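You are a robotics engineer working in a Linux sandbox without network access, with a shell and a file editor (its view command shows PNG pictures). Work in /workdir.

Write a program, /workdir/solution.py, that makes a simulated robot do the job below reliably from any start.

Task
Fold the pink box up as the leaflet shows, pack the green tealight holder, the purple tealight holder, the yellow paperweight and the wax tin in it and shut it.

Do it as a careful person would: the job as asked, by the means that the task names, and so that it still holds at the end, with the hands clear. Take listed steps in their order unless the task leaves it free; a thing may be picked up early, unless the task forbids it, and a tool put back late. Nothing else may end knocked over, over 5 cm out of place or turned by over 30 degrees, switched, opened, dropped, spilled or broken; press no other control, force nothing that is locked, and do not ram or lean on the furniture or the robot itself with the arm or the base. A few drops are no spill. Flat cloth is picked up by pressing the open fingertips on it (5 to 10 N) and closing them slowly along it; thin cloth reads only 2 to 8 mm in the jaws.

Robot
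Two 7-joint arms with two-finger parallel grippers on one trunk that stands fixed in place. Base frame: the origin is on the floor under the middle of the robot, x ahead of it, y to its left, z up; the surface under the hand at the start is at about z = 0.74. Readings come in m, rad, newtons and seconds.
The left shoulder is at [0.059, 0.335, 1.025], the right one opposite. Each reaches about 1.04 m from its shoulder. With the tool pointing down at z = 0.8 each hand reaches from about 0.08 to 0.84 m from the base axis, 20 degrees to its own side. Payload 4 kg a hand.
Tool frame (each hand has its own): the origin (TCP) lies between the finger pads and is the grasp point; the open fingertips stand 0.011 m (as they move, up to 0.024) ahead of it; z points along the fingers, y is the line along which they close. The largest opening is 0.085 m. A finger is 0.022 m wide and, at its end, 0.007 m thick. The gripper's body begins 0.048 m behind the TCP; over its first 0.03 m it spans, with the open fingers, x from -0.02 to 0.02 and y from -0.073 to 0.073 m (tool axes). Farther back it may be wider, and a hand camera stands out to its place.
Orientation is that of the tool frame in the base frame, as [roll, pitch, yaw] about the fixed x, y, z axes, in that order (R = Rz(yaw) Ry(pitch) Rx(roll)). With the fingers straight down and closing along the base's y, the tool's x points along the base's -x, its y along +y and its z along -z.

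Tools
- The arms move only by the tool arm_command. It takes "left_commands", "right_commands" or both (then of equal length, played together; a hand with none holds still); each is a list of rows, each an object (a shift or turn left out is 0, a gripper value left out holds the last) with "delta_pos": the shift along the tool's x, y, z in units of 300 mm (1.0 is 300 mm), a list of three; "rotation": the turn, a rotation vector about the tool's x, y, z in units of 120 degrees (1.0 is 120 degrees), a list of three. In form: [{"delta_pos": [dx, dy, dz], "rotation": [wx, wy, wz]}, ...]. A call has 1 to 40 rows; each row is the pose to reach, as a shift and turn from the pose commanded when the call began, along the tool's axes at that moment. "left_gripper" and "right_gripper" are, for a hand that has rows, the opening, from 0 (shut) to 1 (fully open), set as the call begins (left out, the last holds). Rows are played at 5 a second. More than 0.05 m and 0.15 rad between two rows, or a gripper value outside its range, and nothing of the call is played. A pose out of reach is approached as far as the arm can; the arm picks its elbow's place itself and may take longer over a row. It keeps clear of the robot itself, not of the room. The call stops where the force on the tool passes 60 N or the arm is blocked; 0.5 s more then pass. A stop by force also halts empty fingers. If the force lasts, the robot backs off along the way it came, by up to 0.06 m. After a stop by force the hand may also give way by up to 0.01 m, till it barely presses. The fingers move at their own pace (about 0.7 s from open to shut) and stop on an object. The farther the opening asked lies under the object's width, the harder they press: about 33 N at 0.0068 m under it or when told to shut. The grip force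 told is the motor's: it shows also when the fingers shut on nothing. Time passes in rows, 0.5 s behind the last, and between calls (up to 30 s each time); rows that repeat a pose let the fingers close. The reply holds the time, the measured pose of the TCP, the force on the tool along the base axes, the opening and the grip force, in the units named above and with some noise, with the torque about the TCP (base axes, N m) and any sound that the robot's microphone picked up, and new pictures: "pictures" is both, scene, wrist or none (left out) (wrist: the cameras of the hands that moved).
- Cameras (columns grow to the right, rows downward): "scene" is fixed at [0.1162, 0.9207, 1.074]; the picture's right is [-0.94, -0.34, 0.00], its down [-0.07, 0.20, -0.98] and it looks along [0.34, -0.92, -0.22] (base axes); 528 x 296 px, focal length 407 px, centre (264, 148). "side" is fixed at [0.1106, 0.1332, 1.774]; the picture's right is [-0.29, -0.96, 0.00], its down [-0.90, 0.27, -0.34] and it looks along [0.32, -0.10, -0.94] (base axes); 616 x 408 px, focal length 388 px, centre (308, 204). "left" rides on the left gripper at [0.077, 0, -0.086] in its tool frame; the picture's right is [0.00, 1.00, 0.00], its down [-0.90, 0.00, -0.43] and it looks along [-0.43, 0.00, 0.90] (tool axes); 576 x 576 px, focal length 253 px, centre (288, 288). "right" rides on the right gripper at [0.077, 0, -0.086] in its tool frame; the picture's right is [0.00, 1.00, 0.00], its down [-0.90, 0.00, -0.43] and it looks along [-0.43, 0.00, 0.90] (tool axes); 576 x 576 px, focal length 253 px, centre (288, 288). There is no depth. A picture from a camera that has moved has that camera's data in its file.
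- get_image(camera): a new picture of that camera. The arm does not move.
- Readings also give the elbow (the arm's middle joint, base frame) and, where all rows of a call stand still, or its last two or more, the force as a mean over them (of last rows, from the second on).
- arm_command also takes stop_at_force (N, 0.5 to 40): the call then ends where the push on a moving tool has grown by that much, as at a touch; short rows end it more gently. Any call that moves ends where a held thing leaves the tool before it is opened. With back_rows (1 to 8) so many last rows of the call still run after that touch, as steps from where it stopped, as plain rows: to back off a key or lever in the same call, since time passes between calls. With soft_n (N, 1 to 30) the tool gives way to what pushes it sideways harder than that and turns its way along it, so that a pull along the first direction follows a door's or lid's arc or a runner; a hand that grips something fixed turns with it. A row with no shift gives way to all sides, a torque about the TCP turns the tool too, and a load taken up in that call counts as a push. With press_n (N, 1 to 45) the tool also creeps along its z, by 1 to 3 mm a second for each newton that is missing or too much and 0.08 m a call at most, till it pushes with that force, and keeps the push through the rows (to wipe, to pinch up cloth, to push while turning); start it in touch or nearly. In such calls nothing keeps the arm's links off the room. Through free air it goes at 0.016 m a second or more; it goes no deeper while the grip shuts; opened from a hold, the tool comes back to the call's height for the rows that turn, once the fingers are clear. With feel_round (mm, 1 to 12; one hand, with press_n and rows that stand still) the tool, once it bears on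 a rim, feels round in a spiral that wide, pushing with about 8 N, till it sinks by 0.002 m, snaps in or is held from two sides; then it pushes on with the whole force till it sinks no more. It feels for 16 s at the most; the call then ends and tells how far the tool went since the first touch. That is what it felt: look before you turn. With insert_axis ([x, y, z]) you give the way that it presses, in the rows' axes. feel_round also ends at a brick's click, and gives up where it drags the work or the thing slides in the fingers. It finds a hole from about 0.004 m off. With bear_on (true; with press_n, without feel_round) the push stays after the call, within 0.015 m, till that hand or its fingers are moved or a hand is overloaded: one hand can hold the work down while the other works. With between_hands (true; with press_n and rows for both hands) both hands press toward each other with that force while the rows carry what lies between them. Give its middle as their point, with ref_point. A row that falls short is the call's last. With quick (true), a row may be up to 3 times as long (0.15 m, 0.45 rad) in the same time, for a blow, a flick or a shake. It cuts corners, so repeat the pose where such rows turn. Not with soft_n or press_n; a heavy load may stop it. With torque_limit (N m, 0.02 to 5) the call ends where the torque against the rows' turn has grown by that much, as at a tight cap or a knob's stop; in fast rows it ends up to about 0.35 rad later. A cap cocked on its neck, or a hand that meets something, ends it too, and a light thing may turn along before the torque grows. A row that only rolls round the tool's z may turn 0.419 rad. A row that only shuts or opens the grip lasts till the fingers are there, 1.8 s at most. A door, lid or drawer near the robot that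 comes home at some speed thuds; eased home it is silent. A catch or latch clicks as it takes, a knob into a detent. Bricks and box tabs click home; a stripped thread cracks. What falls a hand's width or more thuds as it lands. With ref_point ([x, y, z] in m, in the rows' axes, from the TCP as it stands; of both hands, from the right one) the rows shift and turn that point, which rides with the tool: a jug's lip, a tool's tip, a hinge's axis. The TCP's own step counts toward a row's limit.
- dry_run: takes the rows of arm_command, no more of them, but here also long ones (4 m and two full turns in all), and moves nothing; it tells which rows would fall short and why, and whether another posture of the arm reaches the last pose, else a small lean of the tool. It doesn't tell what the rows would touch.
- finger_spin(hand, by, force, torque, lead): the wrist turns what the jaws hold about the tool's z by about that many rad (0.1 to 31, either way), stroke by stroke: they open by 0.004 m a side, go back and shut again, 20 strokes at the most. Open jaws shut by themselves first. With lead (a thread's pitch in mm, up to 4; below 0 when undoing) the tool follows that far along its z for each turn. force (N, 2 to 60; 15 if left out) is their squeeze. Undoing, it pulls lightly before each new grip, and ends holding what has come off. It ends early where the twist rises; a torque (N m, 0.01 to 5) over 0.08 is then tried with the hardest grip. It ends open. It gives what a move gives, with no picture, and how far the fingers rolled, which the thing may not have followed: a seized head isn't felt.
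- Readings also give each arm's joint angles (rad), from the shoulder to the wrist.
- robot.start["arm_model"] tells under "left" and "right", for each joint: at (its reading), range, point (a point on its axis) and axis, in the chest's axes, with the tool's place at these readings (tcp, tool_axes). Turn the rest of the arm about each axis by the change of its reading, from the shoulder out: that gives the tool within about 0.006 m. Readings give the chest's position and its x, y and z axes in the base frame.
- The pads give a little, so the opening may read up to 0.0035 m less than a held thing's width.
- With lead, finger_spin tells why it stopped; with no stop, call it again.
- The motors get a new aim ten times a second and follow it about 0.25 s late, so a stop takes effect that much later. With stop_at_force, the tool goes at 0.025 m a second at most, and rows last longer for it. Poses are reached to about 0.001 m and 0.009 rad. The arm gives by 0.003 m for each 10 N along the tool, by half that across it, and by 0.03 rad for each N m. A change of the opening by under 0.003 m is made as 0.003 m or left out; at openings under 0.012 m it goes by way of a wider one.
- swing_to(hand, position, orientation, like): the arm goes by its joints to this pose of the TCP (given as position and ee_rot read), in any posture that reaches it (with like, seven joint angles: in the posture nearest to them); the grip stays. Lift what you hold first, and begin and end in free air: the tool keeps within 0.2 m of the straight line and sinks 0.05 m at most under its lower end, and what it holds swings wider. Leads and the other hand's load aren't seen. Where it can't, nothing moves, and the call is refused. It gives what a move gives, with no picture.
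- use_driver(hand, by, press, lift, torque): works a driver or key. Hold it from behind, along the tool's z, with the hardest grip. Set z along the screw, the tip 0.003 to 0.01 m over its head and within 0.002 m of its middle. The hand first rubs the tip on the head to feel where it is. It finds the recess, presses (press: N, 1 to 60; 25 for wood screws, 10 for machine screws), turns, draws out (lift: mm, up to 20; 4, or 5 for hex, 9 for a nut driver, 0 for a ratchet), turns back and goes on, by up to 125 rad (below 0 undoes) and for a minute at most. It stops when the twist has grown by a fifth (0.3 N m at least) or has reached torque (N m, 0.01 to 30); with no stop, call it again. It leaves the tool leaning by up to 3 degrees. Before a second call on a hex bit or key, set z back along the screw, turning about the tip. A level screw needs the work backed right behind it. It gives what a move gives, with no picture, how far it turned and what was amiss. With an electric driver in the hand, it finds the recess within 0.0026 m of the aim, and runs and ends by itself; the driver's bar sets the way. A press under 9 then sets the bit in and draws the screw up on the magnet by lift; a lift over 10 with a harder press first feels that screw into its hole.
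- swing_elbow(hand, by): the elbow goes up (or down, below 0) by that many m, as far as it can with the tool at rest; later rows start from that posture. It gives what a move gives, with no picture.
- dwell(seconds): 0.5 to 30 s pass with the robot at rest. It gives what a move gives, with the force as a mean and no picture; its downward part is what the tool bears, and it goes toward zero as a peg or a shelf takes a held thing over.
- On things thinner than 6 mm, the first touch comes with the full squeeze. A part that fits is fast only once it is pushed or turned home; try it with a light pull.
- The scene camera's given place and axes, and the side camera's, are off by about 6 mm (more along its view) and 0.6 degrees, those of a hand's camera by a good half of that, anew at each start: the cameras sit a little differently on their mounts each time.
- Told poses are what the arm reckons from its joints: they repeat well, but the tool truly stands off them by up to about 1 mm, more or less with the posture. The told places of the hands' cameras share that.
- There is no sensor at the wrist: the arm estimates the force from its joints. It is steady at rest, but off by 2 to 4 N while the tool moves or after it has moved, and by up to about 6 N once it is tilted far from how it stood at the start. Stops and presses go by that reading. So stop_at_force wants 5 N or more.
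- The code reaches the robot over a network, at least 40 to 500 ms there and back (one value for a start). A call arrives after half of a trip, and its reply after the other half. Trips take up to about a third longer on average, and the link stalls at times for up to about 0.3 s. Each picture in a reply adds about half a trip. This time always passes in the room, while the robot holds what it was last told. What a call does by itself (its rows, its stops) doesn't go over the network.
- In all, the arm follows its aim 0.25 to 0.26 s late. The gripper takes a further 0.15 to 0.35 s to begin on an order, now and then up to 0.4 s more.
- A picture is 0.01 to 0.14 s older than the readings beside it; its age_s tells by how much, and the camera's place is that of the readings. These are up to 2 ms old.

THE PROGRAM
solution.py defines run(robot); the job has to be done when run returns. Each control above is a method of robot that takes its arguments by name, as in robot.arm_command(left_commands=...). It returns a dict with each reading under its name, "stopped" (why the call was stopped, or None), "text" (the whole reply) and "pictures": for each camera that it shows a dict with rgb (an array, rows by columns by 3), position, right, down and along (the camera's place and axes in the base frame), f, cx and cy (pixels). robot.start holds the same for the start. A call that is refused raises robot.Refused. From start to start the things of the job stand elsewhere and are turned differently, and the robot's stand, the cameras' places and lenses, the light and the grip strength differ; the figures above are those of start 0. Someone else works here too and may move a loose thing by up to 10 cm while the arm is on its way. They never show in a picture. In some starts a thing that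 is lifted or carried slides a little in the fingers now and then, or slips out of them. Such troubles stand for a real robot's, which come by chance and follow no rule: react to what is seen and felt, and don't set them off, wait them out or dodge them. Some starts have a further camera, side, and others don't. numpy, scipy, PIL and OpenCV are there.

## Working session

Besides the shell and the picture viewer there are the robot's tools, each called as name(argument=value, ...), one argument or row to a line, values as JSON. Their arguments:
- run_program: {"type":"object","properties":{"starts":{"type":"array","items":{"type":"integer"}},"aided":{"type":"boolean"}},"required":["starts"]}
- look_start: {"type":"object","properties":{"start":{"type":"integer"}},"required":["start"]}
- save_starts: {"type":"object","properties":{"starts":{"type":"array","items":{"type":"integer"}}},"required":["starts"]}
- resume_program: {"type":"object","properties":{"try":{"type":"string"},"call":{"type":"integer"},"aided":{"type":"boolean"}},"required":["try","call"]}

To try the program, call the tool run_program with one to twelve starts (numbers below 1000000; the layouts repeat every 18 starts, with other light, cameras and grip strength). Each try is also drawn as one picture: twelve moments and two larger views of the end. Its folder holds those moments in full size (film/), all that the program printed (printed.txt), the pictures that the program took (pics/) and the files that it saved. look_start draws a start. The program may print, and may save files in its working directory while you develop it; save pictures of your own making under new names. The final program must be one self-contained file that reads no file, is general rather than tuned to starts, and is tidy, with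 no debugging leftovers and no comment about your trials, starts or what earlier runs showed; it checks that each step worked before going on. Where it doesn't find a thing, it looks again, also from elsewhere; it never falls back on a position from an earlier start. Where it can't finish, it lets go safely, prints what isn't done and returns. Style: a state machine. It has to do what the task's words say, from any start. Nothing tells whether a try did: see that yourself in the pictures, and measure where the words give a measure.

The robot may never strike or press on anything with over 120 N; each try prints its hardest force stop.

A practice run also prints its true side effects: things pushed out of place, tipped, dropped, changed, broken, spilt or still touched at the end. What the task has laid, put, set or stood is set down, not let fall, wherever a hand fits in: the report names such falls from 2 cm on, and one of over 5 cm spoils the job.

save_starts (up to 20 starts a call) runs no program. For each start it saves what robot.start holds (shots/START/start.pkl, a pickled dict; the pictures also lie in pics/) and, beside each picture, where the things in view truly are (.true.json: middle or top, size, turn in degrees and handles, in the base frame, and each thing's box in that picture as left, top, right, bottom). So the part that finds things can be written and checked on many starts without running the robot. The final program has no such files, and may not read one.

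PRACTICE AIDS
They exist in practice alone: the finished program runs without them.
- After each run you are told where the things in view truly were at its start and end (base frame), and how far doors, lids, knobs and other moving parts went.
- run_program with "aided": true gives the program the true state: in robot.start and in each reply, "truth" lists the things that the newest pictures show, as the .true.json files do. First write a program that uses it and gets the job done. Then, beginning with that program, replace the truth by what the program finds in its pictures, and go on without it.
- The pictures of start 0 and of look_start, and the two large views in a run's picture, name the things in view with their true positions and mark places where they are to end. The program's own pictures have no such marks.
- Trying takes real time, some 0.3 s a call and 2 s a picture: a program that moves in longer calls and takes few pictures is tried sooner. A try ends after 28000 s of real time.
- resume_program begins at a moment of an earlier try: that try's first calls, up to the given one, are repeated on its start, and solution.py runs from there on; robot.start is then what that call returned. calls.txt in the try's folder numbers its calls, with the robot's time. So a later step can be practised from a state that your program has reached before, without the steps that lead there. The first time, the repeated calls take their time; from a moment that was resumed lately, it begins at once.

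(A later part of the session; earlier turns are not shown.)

View /workdir/dev/a.png

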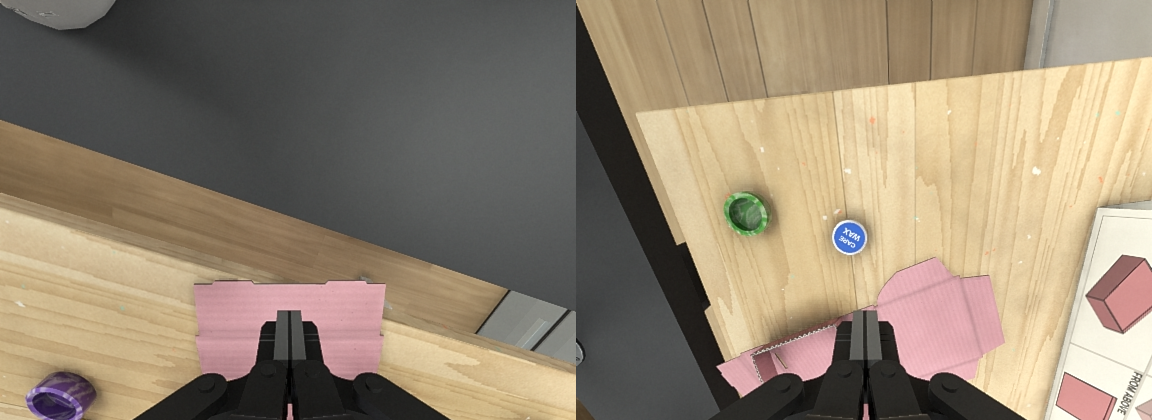

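```bash
cd /workdir && wc -l dev/p*.py dev/aid.py
```

```text
  337 dev/p1.py
   92 dev/p2a.py
  251 dev/p2b.py
  661 dev/p3.py
   16 dev/p4.py
  107 dev/aid.py
 1464 total
```

```bash
cd /workdir && cat dev/p1.py dev/p2a.py
```

```text
"""Fold the pink box, pack four things in it and shut it.

Lengths are in millimetres, angles in degrees and forces in newtons. The box frame has its
origin on the table under the middle of the box's floor, x to the right and y toward the lid.
"""
import re
from collections import namedtuple
from itertools import product

import cv2
import numpy as np
from scipy.ndimage import map_coordinates
from scipy.optimize import least_squares
from scipy.spatial.transform import Rotation

HANDS = ('left', 'right')
UP = np.array([0., 0., 1.])
WIDEST = 85.3           # opening of the fingers
HALF_FINGER = 11.       # half the width of a finger
HALF_TIP = 4.2          # half the thickness of two shut fingertips
NEAREST, REACH = 275., 712.     # from a shoulder to its wrist, with a margin
JOINT_GIVE = np.array([.9, 1.4, 1., .8, .5, 1.5, .5]) * 1e-6    # rad per N mm
ELBOW_UP = [0., .4, 0., 1.9, 0., .9, 0.]
TOOL_GIVE = .22         # mm per N


class Trouble(Exception):
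    """A step did not work."""


# ---------------------------------------------------------------- geometry

def cos_sin(degrees):
    return np.cos(np.radians(degrees)), np.sin(np.radians(degrees))


def heading(degrees):
    return np.array([*cos_sin(degrees), 0.])


def bearing(vector):
    return np.degrees(np.arctan2(vector[1], vector[0]))


def wrap(degrees):
    return (degrees + 180) % 360 - 180


def unit(vector):
    return np.asarray(vector, float) / np.linalg.norm(vector)


def turn(axis, degrees):
    return Rotation.from_rotvec(unit(axis) * np.radians(degrees)).as_matrix()


def pose(position, axes):
    result = np.eye(4)
    result[:3, :3], result[:3, 3] = axes, position
    return result


def tool_axes(along, camera_side):
    z = unit(along)
    x = unit(camera_side - z * (camera_side @ z))
    return np.column_stack([x, np.cross(z, x), z])


def moved(frame, points):
    return np.asarray(points, float) @ frame[:3, :3].T + frame[:3, 3]


def shifted(frame, offset):
    return pose(frame[:3, 3] + offset, frame[:3, :3])


def raised(frame, height):
    return shifted(frame, height * UP)


def turn_between(a, b):
    return Rotation.from_matrix(a[:3, :3].T @ b[:3, :3]).as_rotvec()


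def blend(a, b, share):
    axes = a[:3, :3] @ Rotation.from_rotvec(turn_between(a, b) * share).as_matrix()
    return pose(a[:3, 3] * (1 - share) + b[:3, 3] * share, axes)


def tilt_to(along):
    """The smallest turn that takes straight down to this direction."""
    axis = np.cross(-UP, along)
    if np.linalg.norm(axis) < 1e-9:
        return np.eye(3)
    return turn(axis, np.degrees(np.arctan2(np.linalg.norm(axis), -along[2])))


def upright(tool):
    """A hand's axes with its lean taken out."""
    return tilt_to(tool[:3, 2]).T @ tool[:3, :3]


def tip_ahead(gap):
    """How far the fingertips stand ahead of the TCP at this opening."""
    return np.sqrt(57.5 ** 2 - (37 - (WIDEST - gap) / 2) ** 2) - 33


def fingertip(point, along, camera_side, gap=0.):
    """The tool pose that has the middle of the fingertips at this point."""
    axes = tool_axes(along, camera_side)
    return pose(point - axes[:, 2] * tip_ahead(gap), axes)


def slant(right=0., back=0.):
    """The way the fingers point when the hand leans by these angles toward x and y."""
    return unit([-np.tan(np.radians(right)), -np.tan(np.radians(back)), -1])


def hand_balls(gap=0.):
    """Middles and radii of balls that make up a hand, in the tool's frame."""
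    side, tip = gap / 2, tip_ahead(gap)
    finger = [(5, side + 4, tip - 5, 6), (-5, side + 4, tip - 5, 6), (0, side + 4, tip - 18, 11),
              (0, side + 8, tip - 32, 13), (0, .8 * side + 16, tip - 49, 18), (0, 41 + side / 4, -62, 24)]
    return np.array([(x, sign * y, z, radius) for x, y, z, radius in finger for sign in (1, -1)] + [
        (0, 0, -95, 42), (77, 0, -100, 30), (0, 0, -150, 48), (0, 0, -200, 48), (0, 0, -250, 50), (0, 0, -300, 60)])


def clearance(tool, points, radii=0., gap=0.):
    """The room between a hand and these balls."""
    balls = hand_balls(gap)
    distances = np.linalg.norm(moved(tool, balls[:, :3])[:, None] - points, axis=2)
    return np.min(distances - balls[:, 3:] - radii)


def other(hand):
    return HANDS[hand == 'left']


# ---------------------------------------------------------------- arms

class Arms:
    """Moves the two hands and keeps track of what they were told."""

    def __init__(self, robot):
        self.robot = robot
        self.now = dict(robot.start)
        self.model = robot.start['arm_model']
        self.chest = pose(np.array(self.now['chest position']) * 1000, np.array(self.now['chest axes']).T)
        self.aim = {hand: self.pose(hand) for hand in HANDS}
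        self.clicks = 0

    def pose(self, hand):
        axes = Rotation.from_euler('xyz', self.now[hand + '_ee_rot']).as_matrix()
        return pose(np.array(self.now[hand + '_position']) * 1000, axes)

    def gap(self, hand):
        return self.now[hand + '_opening'] * 1000

    def tip(self, hand):
        return moved(self.pose(hand), [0, 0, tip_ahead(self.gap(hand))])

    def shoulder(self, hand):
        return moved(self.chest, np.array(self.model[hand]['point'][1]) * 1000)

    def wrist(self, hand, tool):
        model = self.model[hand]
        return tool[:3, 3] - tool[:3, 2] * 1000 * np.linalg.norm(np.subtract(model['tcp'], model['point'][5]))

    def spare_reach(self, hand, tool):
        span = np.linalg.norm(self.wrist(hand, tool) - self.shoulder(hand))
        return min(REACH - span, span - NEAREST)

    def roll(self, hand, tool):
        """How far the hand's camera is turned from pointing away from the shoulder. The wrist ends near 175."""
        return wrap(bearing(upright(tool)[:, 0]) - bearing(self.wrist(hand, tool) - self.shoulder(hand)))

    def margin(self, plan):
        """How far the poses of the hands stay from the limits of reach and roll and from each other."""
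        margins = [25]
        for hand, tools in plan.items():
            margins += [min(self.spare_reach(hand, tool) + 20, 175 - abs(self.roll(hand, tool))) for tool in tools]
        for left, right in product(plan.get('left', []), plan.get('right', [])):
            margins.append(clearance(left, moved(right, hand_balls()[:, :3]), hand_balls()[:, 3]))
        return min(margins)

    def choose(self, plan, *options):
        """The first combination of the options whose plan has the best margin."""
        return max(product(*options), key=lambda choice: self.margin(plan(*choice)))

    def compliance(self, hand):
        """How far the fingertips give to a force, in the present posture."""
        model, chain, tip = self.model[hand], self.chest, self.tip(hand)
        changes = np.degrees(np.subtract(self.now[hand + '_joint angles'], model['at']))
        result = TOOL_GIVE * np.eye(3)
        for point, axis, change, give in zip(np.array(model['point']) * 1000, model['axis'], changes, JOINT_GIVE):
            lever = np.cross(chain[:3, :3] @ axis, tip - moved(chain, point))
            result += give * np.outer(lever, lever)
            spin = turn(axis, change)
            chain = chain @ pose(point - spin @ point, spin)
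        return result

    def pushing(self, hand, tool, force):
        """The pose to command so that the hand, stopped at this one, pushes with this force."""
        return shifted(tool, self.compliance(hand) @ force)

    def push(self, hand):
        """The force that the hand exerts, from how far it lags behind its aim."""
        return np.linalg.solve(self.compliance(hand), self.aim[hand][:3, 3] - self.pose(hand)[:3, 3])

    def take(self, reply):
        self.now.update(reply)
        self.clicks += sum(line.count('click') for line in reply['text'].splitlines() if line.startswith('heard'))

    def rows(self, paths, step):
        """Equally long lists of poses through the waypoints, within the limits of a row."""
        count = max(len(path) for path in paths.values())
        paths = {hand: [self.aim[hand]] + path + path[-1:] * (count - len(path)) for hand, path in paths.items()}
        rows = {hand: [] for hand in paths}
        for i in range(count):
            parts = max(max(np.linalg.norm(path[i + 1][:3, 3] - path[i][:3, 3]) / step,
                            np.linalg.norm(turn_between(path[i], path[i + 1])) / .14) for path in paths.values())
            parts = max(1, int(np.ceil(parts - 1e-6)))
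            for hand, path in paths.items():
                rows[hand] += [blend(path[i], path[i + 1], (k + 1) / parts) for k in range(parts)]
        return rows

    def move(self, paths, gap=None, step=40., rest=0, carrying=False, **options):
        """Plays the waypoints. Returns why a touch or a lost load ended it early, or None."""
        paths = {hand: path if isinstance(path, list) else [path] for hand, path in paths.items()}
        paths = {hand: path + path[-1:] * rest for hand, path in paths.items()}
        restarts = 0
        while all(paths.values()):
            rows, call = self.rows(paths, step), dict(options)
            for hand in rows:
                call[hand + '_commands'] = [
                    {'delta_pos': ((row[:3, 3] - self.aim[hand][:3, 3]) @ self.aim[hand][:3, :3] / 300).tolist(),
                     'rotation': (np.degrees(turn_between(self.aim[hand], row)) / 120).tolist()}
                    for row in rows[hand][:40]]
                if gap is not None:
                    call[hand + '_gripper'] = float(np.clip(gap / WIDEST, 0, 1))
            before = {hand: np.linalg.norm(self.now[hand + '_force']) for hand in HANDS}
            reply = self.robot.arm_command(**call)
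            self.take(reply)
            gap, done, why = None, 40, reply['stopped']
            for hand in rows:
                short = hand + ' hand out of reach' in reply['text']
                self.aim[hand] = self.pose(hand) if short else rows[hand][:40][-1]
            if why:
                for hand in HANDS:
                    if hand in rows or np.linalg.norm(self.now[hand + '_force']) < before[hand] / 2:
                        self.aim[hand] = self.pose(hand)
                lost = 'left the tool' in why
                if (lost and carrying) or (not lost and 'stop_at_force' in options):
                    return why
                restarts += 1
                if not lost or restarts > 4:
                    raise Trouble('a move was stopped: ' + why)
                row = re.search(r'in row (\d+)', reply['text'])
                done = min(int(row.group(1)), len(rows[next(iter(rows))])) - 1 if row else 0
            paths = {hand: rows[hand][done:] for hand in rows}
        return None

    def grip(self, hand, gap):
        self.move({hand: self.aim[hand]}, gap=gap, rest=3)

    def lift(self, *hands, to):
        """Takes the fingertips straight up to this height, unless they are higher."""
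        self.move({hand: raised(self.aim[hand], max(to - self.tip(hand)[2], 0)) for hand in hands})

    def at_ease(self, hand, place, most=125):
        """An upright pose at this place, turned only as much as keeps the wrist well off its ends."""
        tool, roll = pose(place, upright(self.aim[hand])), self.roll(hand, self.aim[hand])
        roll += wrap(self.roll(hand, tool) - roll)
        return pose(place, turn(UP, np.clip(roll, -most, most) - roll) @ tool[:3, :3])

    def twisted(self, hand):
        joints = np.degrees(self.now[hand + '_joint angles'])
        return joints[5] < 5 or abs(joints[4]) > 70 or abs(joints[2]) > 70

    def unwind(self, hand, goal):
        """Goes to a pose in free air by the joints, into the posture with the elbow up. Tells if it could."""
        try:
            self.take(self.robot.swing_to(hand=hand, position=(goal[:3, 3] / 1000).tolist(), like=ELBOW_UP,
                                          orientation=Rotation.from_matrix(goal[:3, :3]).as_euler('xyz').tolist()))
        except self.robot.Refused:
            return False
        self.aim[hand] = self.pose(hand)
        return True

    def swing(self, hand, goal):
        """The turn about the vertical that leads to this attitude the way the wrist allows."""
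        change = bearing(upright(goal)[:, 0]) - bearing(upright(self.aim[hand])[:, 0])
        wanted = self.roll(hand, goal) - self.roll(hand, self.aim[hand])
        return wanted + wrap(change - wanted)

    def turning(self, hand, goal, places):
        """Poses at these places, each given with the share of the turn to the goal's attitude made by then."""
        swing, start = self.swing(hand, goal), self.aim[hand][:3, 2]
        return [pose(place, tilt_to(unit(start + (goal[:3, 2] - start) * share)) @ turn(UP, swing * share)
                     @ upright(self.aim[hand])) for place, share in places]

    def straight(self, hand, goal):
        """Poses along the straight line to the goal."""
        start = self.aim[hand][:3, 3]
        shares = np.linspace(0, 1, int(abs(self.swing(hand, goal)) / 7.5) + 2)[1:]
        return self.turning(hand, goal, [(start + (goal[:3, 3] - start) * share, share) for share in shares])

    def travel(self, hand, goal, height, gap=None):
        """Goes up to this height, round the other hand and down to a pose in free air."""
        if self.tip(hand)[2] < height - 5:
            self.lift(hand, to=height)
        above = raised(goal, max(height + tip_ahead(0) - goal[2, 3], 0))
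        centre, own = moved(self.pose(other(hand)), [0, 0, -60])[:2], 90 if hand == 'left' else -90
        a, b = (np.array([np.linalg.norm(tool[:2, 3] - centre), wrap(bearing(tool[:2, 3] - centre) - own), tool[2, 3]])
                for tool in (self.aim[hand], above))
        swing, legs, places = abs(self.swing(hand, goal)), [(a, b, 0, 1)], []
        if swing > 30 and b[0] < 240:
            aside = a if a[0] > 230 else np.array([240, np.clip(a[1], -25, 25), max(a[2], b[2])])
            legs = [(a, aside, 0, 0), (aside, aside, 0, 1), (aside, b, 1, 1)]
        for p, q, first, last in legs:
            length = np.linalg.norm((q - p) * [1, np.radians(max(p[0], q[0])), 1])
            count = int(max(length / 36, swing * (last - first) / 7.5)) + 1
            for share in np.arange(1, count + 1) / count:
                radius, angle, z = p + (q - p) * share
                places.append(([*(centre + radius * heading(own + angle)[:2]), z], first + (last - first) * share))
        self.move({hand: self.turning(hand, goal, places) + [goal]}, gap=gap)
        self.arrive(hand, goal)

    def arrive(self, hand, goal):
        """Makes sure that a hand in free air stands where it should."""
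        for _ in range(3):
            now = self.pose(hand)
            if np.linalg.norm(now[:3, 3] - goal[:3, 3]) < 2 and np.linalg.norm(turn_between(now, goal)) < .025:
                return
            self.aim[hand] = now
            self.move({hand: goal}, rest=2)
        raise Trouble('the %s hand does not get where it should' % hand)


# ---------------------------------------------------------------- the box and the things

CARD, HALF_CARD = 3., 1.5
SIDE_HINGE, END_HINGE, EAR_HINGE = 86.6, 71.6, 68.2
WALL, LID, LID_HALF, WING, FLAP = 49.2, 132.8, 82.2, 41., 40.7
STRADDLE = 62.          # opening of the hand that shuts the lid
GRIP = 7.               # fingertips over the foot of a thing
TABLE = 740.

# width between the fingers, height, place in the box, radius and corners of the coloured top
Thing = namedtuple('Thing', 'width height slot radius corners')
THINGS = {
    'green tealight holder': Thing(52, 22, (33, 28), 25.7, 36),
    'purple tealight holder': Thing(52, 22, (33, -26), 25.5, 36),
    'yellow paperweight': Thing(48, 18, (-35, -23), 27.2, 6),
    'wax tin': Thing(46, 18, (-35, 31), 19, 36),
}
LOCKED = {'left side': 89.5, 'right side': 89.5, 'left front ear': 90, 'right front ear': 90,
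          'front wall': 90, 'wall top': 86, 'inner wall': 94}

# name: parent, outline in the flat blank, a point on the crease, the crease's direction
PANELS = {
    'floor': (None, [(86.6, -71.6), (86.6, 71.6), (-86.6, 71.6), (-86.6, -71.6)], (0, 0), (1, 0)),
    'front wall': ('floor', [(87.5, -120.7), (87.5, -71.6), (-87.5, -71.6), (-87.5, -120.7)], (0, -71.6), (-1, 0)),
    'wall top': ('front wall', [(83.6, -127.6), (83.6, -120.7), (-83.6, -120.7), (-83.6, -127.6)],
                 (0, -120.7), (-1, 0)),
    'inner wall': ('wall top', [(80.6, -174), (83.5, -127.6), (-83.5, -127.6), (-80.6, -174)], (0, -127.6), (-1, 0)),
    'back wall': ('floor', [(86.6, 71.6), (86.6, 120.8), (-86.6, 120.8), (-86.6, 71.6)], (0, 71.6), (1, 0)),
    'lid': ('back wall', [(82.2, 120.8), (82.2, 253.6), (-82.2, 253.6), (-82.2, 120.8)], (0, 120.8), (1, 0)),
    'flap': ('lid', [(76.8, 253.6), (65.4, 293.9), (-65.4, 293.9), (-76.8, 253.6)], (0, 253.6), (1, 0)),
    'right tab': ('inner wall', [(62, -177), (64, -174), (33, -174), (35, -177)], (0, -174), (-1, 0)),
    'right side': ('floor', [(135.3, -68.2), (135.3, 68.2), (86.6, 68.2), (86.6, -68.2)], (86.6, 0), (0, -1)),
    'right front ear': ('right side', [(123.6, -127.9), (133.6, -107.5), (133.6, -68.2), (88.5, -68.2),
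                                       (88.5, -127.9)], (0, -68.2), (-1, 0)),
    'right back ear': ('right side', [(133.6, 68.2), (133.6, 104), (123.6, 124.8), (88.5, 124.8), (88.5, 68.2)],
                       (0, 68.2), (1, 0)),
    'right wing': ('lid', [(82.2, 127), (90, 129), (100, 135.5), (111, 149), (122.8, 174), (122.8, 231.5),
                           (82.2, 246.9)], (82.2, 0), (0, -1)),
}
PANELS.update({
    name.replace('right', 'left'): (parent.replace('right', 'left'), [(-x, y) for x, y in outline[::-1]],
                                    (-point[0], point[1]), (axis[0], -axis[1]))
    for name, (parent, outline, point, axis) in PANELS.items() if name.startswith('right')})


def panel_frames(box, creases):
    """For each panel, what takes its points from the flat blank to the folded box."""
    frames = {None: box}
    for name, (parent, _, point, axis) in PANELS.items():
        spin, point = turn([*axis, 0], creases[name]), np.array([*point, HALF_CARD])
        frames[name] = frames[parent] @ pose(point - spin @ point, spin)
    return np.array([frames[name] for name in PANELS])


def hangs_on(name, panel):
    return name is not None and (name == panel or hangs_on(PANELS[name][0], panel))


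def borders(outline):
    """The start, the end and the outward normal of each edge."""
    corners = np.array([(*corner, 0.) for corner in outline])
    return [(a, b, unit(np.cross(b - a, UP))) for a, b in zip(corners, np.roll(corners, -1, axis=0))]


def covers(outline, point):
    return all((point - a) @ normal < 0 for a, _, normal in borders(outline))


def slab(outline):
    """The planes round a panel, as normal, offset and whether it is pink there: faces and creases are, cuts not."""
    return np.array([(*UP, CARD, 1), (*-UP, 0, 1)] + [
        (*normal, a @ normal, any(covers(panel[1], (a + b) / 2 + normal / 3) for panel in PANELS.values()))
        for a, b, normal in borders(outline)])


OUTLINES = [outline for _, outline, _, _ in PANELS.values()]
SLABS = [slab(outline) for outline in OUTLINES]
# Points on the panels, each as the panel's number and the place in the blank; on the rims also the rim's direction
RIMS = np.array([(i, *(a + unit(b - a) * way + z * UP), *unit(b - a))
                 for i, outline in enumerate(OUTLINES) for a, b, _ in borders(outline)
                 for way in np.arange(4, np.linalg.norm(b - a) - 3, 5) for z in (0, CARD)])
FACES = np.array([(i, x, y, CARD) for x in range(-128, 129, 16) for y in range(-168, 290, 16)
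                  for i, outline in enumerate(OUTLINES) if covers(outline, (x, y, 0))])


def placed(frames, points, ahead=0.):
    """Where points of the blank are in the room, or the points so far ahead of them along their rims."""
    frames = frames[points[:, 0].astype(int)]
    flat = points[:, 1:4] + ahead * points[:, -3:]
    return np.einsum('nij,nj->ni', frames[:, :3, :3], flat) + frames[:, :3, 3]
```

```bash
cd /workdir && cat dev/p2b.py
```

```text
# ---------------------------------------------------------------- seeing

def disc(size):
    return cv2.getStructuringElement(cv2.MORPH_ELLIPSE, (size, size))


def sample(image, pixels, outside=0):
    return map_coordinates(image, [pixels[..., 1], pixels[..., 0]], order=1, cval=outside, output=np.float32)


class View:
    """A picture from a hand's camera, with its colours sorted."""

    def __init__(self, hand, picture, mount):
        self.hand, self.focal = hand, picture['f']
        self.centre = np.array([picture['cx'], picture['cy']]) - .5
        self.told = pose(np.array(picture['position']) * 1000,
                         np.column_stack([picture[axis] for axis in ('right', 'down', 'along')]))
        self.correct(mount)
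        red, green, blue = cv2.split(cv2.GaussianBlur(np.float32(picture['rgb']), (0, 0), .7))
        total = red + green + blue + 60
        self.pink, warm = (red + blue - 2 * green) / total, (red - blue) / total
        self.card = np.uint8((self.pink > np.where(red > 250, .015, .05)) & (warm > .015) & (red > 65))
        self.bare = np.uint8((self.pink > -.1) & (self.pink < .015) & (warm > .05) & (red > 90))
        self.hidden = cv2.dilate(cv2.morphologyEx(1 - (self.card | self.bare), cv2.MORPH_OPEN, disc(11)), disc(7))
        yellow = warm - 2 * self.pink
        wood = np.percentile(yellow[self.bare > 0], 75) if self.bare.any() else .2
        self.colours = dict(zip(THINGS, (
            (self.pink < -.075) & (warm < .085) & (warm > -.04),
            (self.pink > .06) & (warm < .015) & (self.pink + warm > .03) & (blue > 48),
            (yellow > wood + .085) & (warm > .09) & (self.pink < -.045),
            (warm < -.1) & (self.pink > 0) & (self.pink + warm < 0))))

    def correct(self, mount):
        self.camera = self.told @ pose(mount[:3], Rotation.from_rotvec(mount[3:], degrees=True).as_matrix())

    def project(self, points):
        local = (points - self.camera[:3, 3]) @ self.camera[:3, :3]
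        return self.centre + self.focal * local[..., :2] / np.maximum(local[..., 2:], 1e-3)

    def rays(self, pixels):
        return np.column_stack([(pixels - self.centre) / self.focal, np.ones(len(pixels))]) @ self.camera[:3, :3].T

    def ground(self, pixel, z):
        ray = self.rays(pixel[None])[0]
        return self.camera[:3, 3] + ray * (z - self.camera[2, 3]) / min(ray[2], -1e-3)

    def expected(self, frames, pixels):
        """Whether these pixels would be pink with the panels in these frames."""
        rays, depth, pink = self.rays(pixels), np.full(len(pixels), np.inf), np.zeros(len(pixels))
        for frame, planes in zip(frames, SLABS):
            normals = planes[:, :3] @ frame[:3, :3].T
            slopes = rays @ normals.T + 1e-12
            ways = (planes[:, 3] - normals @ (self.camera[:3, 3] - frame[:3, 3])) / slopes
            entries = np.where(slopes < 0, ways, 0)
            entry = entries.max(axis=1)
            hit = (entry > 0) & (entry < depth) & (entry < np.where(slopes > 0, ways, np.inf).min(axis=1))
            depth[hit], pink[hit] = entry[hit], planes[entries[hit].argmax(axis=1), 4]
        return pink

    def edges(self, frames, window, rims=RIMS):
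        """Looks so many pixels round the rims for the end of the pink.

        Returns the rims found, their pixels, the normals there and the number of rims missed."""
        pixels = self.project(placed(frames, rims))
        normals = (self.project(placed(frames, rims, 1)) - pixels)[:, ::-1] * (1, -1)
        normals /= np.linalg.norm(normals, axis=1, keepdims=True) + 1e-9
        shown = sample(self.hidden, pixels, 1) == 0
        rims, pixels, normals = rims[shown], pixels[shown], normals[shown]
        step = sum(np.sign(-way) * self.expected(frames, pixels + way * normals) for way in (-2.5, -.4, .4, 2.5))
        shown = abs(step) == 2
        rims, pixels, normals = rims[shown], pixels[shown], normals[shown] * step[shown, None] / 2
        ways = np.arange(-window - 1.5, window + 1.6, .5)
        lines = pixels[:, None] + ways[:, None] * normals[:, None]
        pink = sample(self.pink, lines, np.nan)
        drops = np.nan_to_num(pink[:, :-4] - pink[:, 4:]) * (sample(self.card, lines[:, :-4]) > .3)
        peaks = (drops[:, 1:-1] >= drops[:, :-2]) & (drops[:, 1:-1] > drops[:, 2:]) & (drops[:, 1:-1] > .025)
        peaks &= sample(self.hidden, lines[:, 3:-3], 1) == 0
        best = np.argmax(peaks * drops[:, 1:-1] / (1 + (ways[3:-3] / window) ** 2), axis=1)
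        before, top, after = (drops[np.arange(len(best)), best + k] for k in range(3))
        way = ways[best + 3] + (after - before) / (8 * top - 4 * before - 4 * after + 1e-9)
        found = peaks.any(axis=1)
        return rims[found], (pixels + way[:, None] * normals)[found], normals[found], np.sum(~found)

    def spots(self, name):
        """Each patch of a thing's colour and size, as its misfit, its place and the direction of a corner."""
        thing, directions = THINGS[name], np.array(cos_sin(np.arange(0, 360, 15)))
        mask = cv2.morphologyEx(np.uint8(self.colours[name]), cv2.MORPH_OPEN, disc(2))
        mask = cv2.morphologyEx(mask, cv2.MORPH_CLOSE, disc(7))
        for contour in cv2.findContours(mask, cv2.RETR_EXTERNAL, cv2.CHAIN_APPROX_SIMPLE)[0]:
            middle, size = cv2.minEnclosingCircle(contour)
            start = self.ground(np.array(middle), TABLE + thing.height)
            scale = (start - self.camera[:3, 3]) @ self.camera[:3, 2] / self.focal
            if not .7 < size * scale / thing.radius < 1.8 or np.linalg.norm(start[:2] - (450, 0)) > 560:
                continue

            def misfit(values):
                rim = values[:2] + thing.radius * np.transpose(
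                    cos_sin(values[2] + np.linspace(0, 360, thing.corners, endpoint=False)))
                foot = thing.height * (1 + np.sin(values[3])) / 2
                points = np.array([(*corner, TABLE + z) for corner in rim for z in (foot, thing.height)])
                return scale * ((self.project(points) @ directions).max(0) - (contour[:, 0] @ directions).max(0))

            fit = min((least_squares(misfit, [*start[:2], corner, 0], loss='soft_l1', ftol=1e-3)
                       for corner in ((0, 20, 40) if thing.corners == 6 else (0,))), key=lambda fit: fit.cost)
            yield np.mean(abs(fit.fun)), np.array([*fit.x[:2], TABLE]), fit.x[2]


class Eyes:
    """Keeps a model of the box and the things, fitted to the pictures."""

    def __init__(self, arms):
        self.arms = arms
        self.box = pose([450, 0, TABLE], np.eye(3))
        self.sag = np.eye(4)
        self.creases = dict.fromkeys(PANELS, 0.)
        self.loose = set()
        self.mounts = dict.fromkeys(HANDS, np.zeros(6))
        self.things = {}
        self.overviews = []

    def look(self, hand):
        return View(hand, self.arms.robot.get_image(camera=hand)['pictures'][hand], self.mounts[hand])

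    def frames(self):
        return panel_frames(self.box @ self.sag, self.creases)

    def settle(self, creases):
        """Takes these creases to be held at these angles from now on."""
        self.creases.update(creases)
        self.loose -= set(creases)

    def support(self, views, window=1.5, rims=RIMS):
        """How many of the rims that the views should show are there, and how many are not."""
        edges = [view.edges(self.frames(), window, rims) for view in views]
        return sum(len(found) for found, *_ in edges), sum(missed for *_, missed in edges)

    def fit(self, views, windows, calibrate=False):
        """Moves the model onto the edges in the views: the box, its loose creases and perhaps the camera's mount."""
        names = sorted(self.loose)
        start = np.array([*self.box[:2, 3], bearing(self.box[:, 0]), 0, 0, 0,
                          *(self.creases[name] for name in names)] + [0] * 6 * calibrate)
        spread = np.array([8, 8, 3, .5, .07, .07] + [3] * len(names) + [3, 3, 3, .3, .3, .3] * calibrate)

        def adopt(values):
            self.box = pose([*values[:2], TABLE], turn(UP, values[2]))
            self.sag = pose(values[3] * UP, Rotation.from_euler('xy', values[4:6], degrees=True).as_matrix())
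            self.creases.update(zip(names, values[6:]))
            for view in views * calibrate:
                self.mounts[view.hand] = values[-6:]
                view.correct(values[-6:])
            return self.frames()

        def misfit(values, edges):
            frames = adopt(values)
            return np.concatenate([np.sum((view.project(placed(frames, rims)) - pixels) * normals, axis=1)
                                   for view, (rims, pixels, normals, _) in zip(views, edges)]
                                  + [(values - start) / spread])

        values = start
        for window in windows:
            edges = [view.edges(adopt(values), window) for view in views]
            values = least_squares(misfit, values, args=(edges,), loss='cauchy', f_scale=window / 3,
                                   x_scale=spread, ftol=1e-3).x
        adopt(values)

    def match(self, views):
        """Fits the box, from near and from afar, and checks that the views bear the better result out."""
        results, before = [], (self.box, self.sag, dict(self.creases))
        for windows in ((6, 3, 2), (24, 16, 8, 4, 2)):
            self.box, self.creases = before[0], dict(before[2])
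            self.fit(views, windows)
            results.append((*self.support(views, 2), self.box, self.sag, self.creases))
        found, missed, *after = max(results, key=lambda result: result[0] - result[1])
        good = found >= max(20, 3 * missed)
        self.box, self.sag, self.creases = after if good else before
        if not good:
            raise Trouble('the box is not seen where it should be')

    def track(self, hand):
        view = self.look(hand)
        self.match([view])
        for name in THINGS:
            self.find([view], name, 1.2)

    def calibrate(self, views):
        """Finds the flat blank, and from views at several rolls of each wrist how the cameras sit on their mounts."""
        self.search(views[:2])
        for hand in HANDS:
            own = [view for view in views if view.hand == hand]
            self.fit(own, (16, 10, 6, 3, 2), calibrate=True)
            for view in own:
                found, missed = self.support([view])
                if found < max(40, 5 * missed):
                    raise Trouble('the flat box is not seen')

    def search(self, views):
        """Tries all places and turns on the table for the one at which the box covers most pink and least wood."""
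        cell, rim = 6, 52
        points = placed(panel_frames(np.eye(4), self.creases), FACES)
        levels = np.round(points[:, 2] / 12).astype(int)
        x, y = np.mgrid[-60:1110:cell, -660:660:cell]
        maps = {level: sum(sample(view.card - 2. * view.bare, view.project(np.dstack([x, y, 0 * x + TABLE + 12 * level])))
                           for view in views) for level in set(levels)}
        best = -np.inf
        for yaw in range(0, 360, 4):
            cells = np.round(points @ turn(UP, yaw).T / cell).astype(int)
            score = sum(maps[level][rim + i:i - rim, rim + j:j - rim] for (i, j, _), level in zip(cells, levels))
            if score.max() > best:
                best, index = score.max(), tuple(np.add(np.unravel_index(score.argmax(), score.shape), rim))
                self.box = pose([x[index], y[index], TABLE], turn(UP, yaw))

    def measure(self, views, name, most=130):
        """The angle of a crease: the one at which the views show most of the rims that hang on it."""
        rims = RIMS[np.array([hangs_on(panel, name) for panel in PANELS])[RIMS[:, 0].astype(int)]]
        _, _, point, axis = PANELS[name]
        lever = np.max(abs((rims[:, 1:3] - point) @ (axis[1], -axis[0])))
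        before, scores = self.creases[name], {}
        for angle in np.arange(0, most, np.degrees(4.5 / lever)):
            self.creases[name] = angle
            scores[angle] = np.subtract(*self.support(views, 4, rims))
        best = max(scores, key=scores.get)
        self.creases[name] = best if scores[best] > 4 else before
        if scores[best] <= 4:
            raise Trouble('the %s is not seen' % name)
        self.loose.add(name)
        self.fit(views, (5, 3, 2))
        return self.creases[name]

    def find(self, views, name, most=2.2):
        """Notes where a thing lies. Tells whether a view shows it."""
        spots = [spot for view in views for spot in view.spots(name) if spot[0] < most]
        if spots:
            _, place, corner = min(spots, key=lambda spot: spot[0])
            self.things[name] = place, corner + 30 if THINGS[name].corners == 6 else None
        return bool(spots)

    def card_points(self):
        return placed(self.frames(), np.vstack([RIMS[::5, :4], FACES]))

    def thing_points(self, *but):
        """Points round the tops of the things."""
        return np.array([place + THINGS[name].width / 2 * heading(angle) + z * UP
                         for name, (place, _) in self.things.items() if name not in but
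                         for angle in range(0, 360, 20) for z in (8, THINGS[name].height)] + [-UP])

    def clutter(self, points):
        """The share of these points that no overview shows to lie in front of the bare table or the card."""
        return np.mean(sum(sample(view.bare | view.card, view.project(points)) for view in self.overviews) < .5)
```

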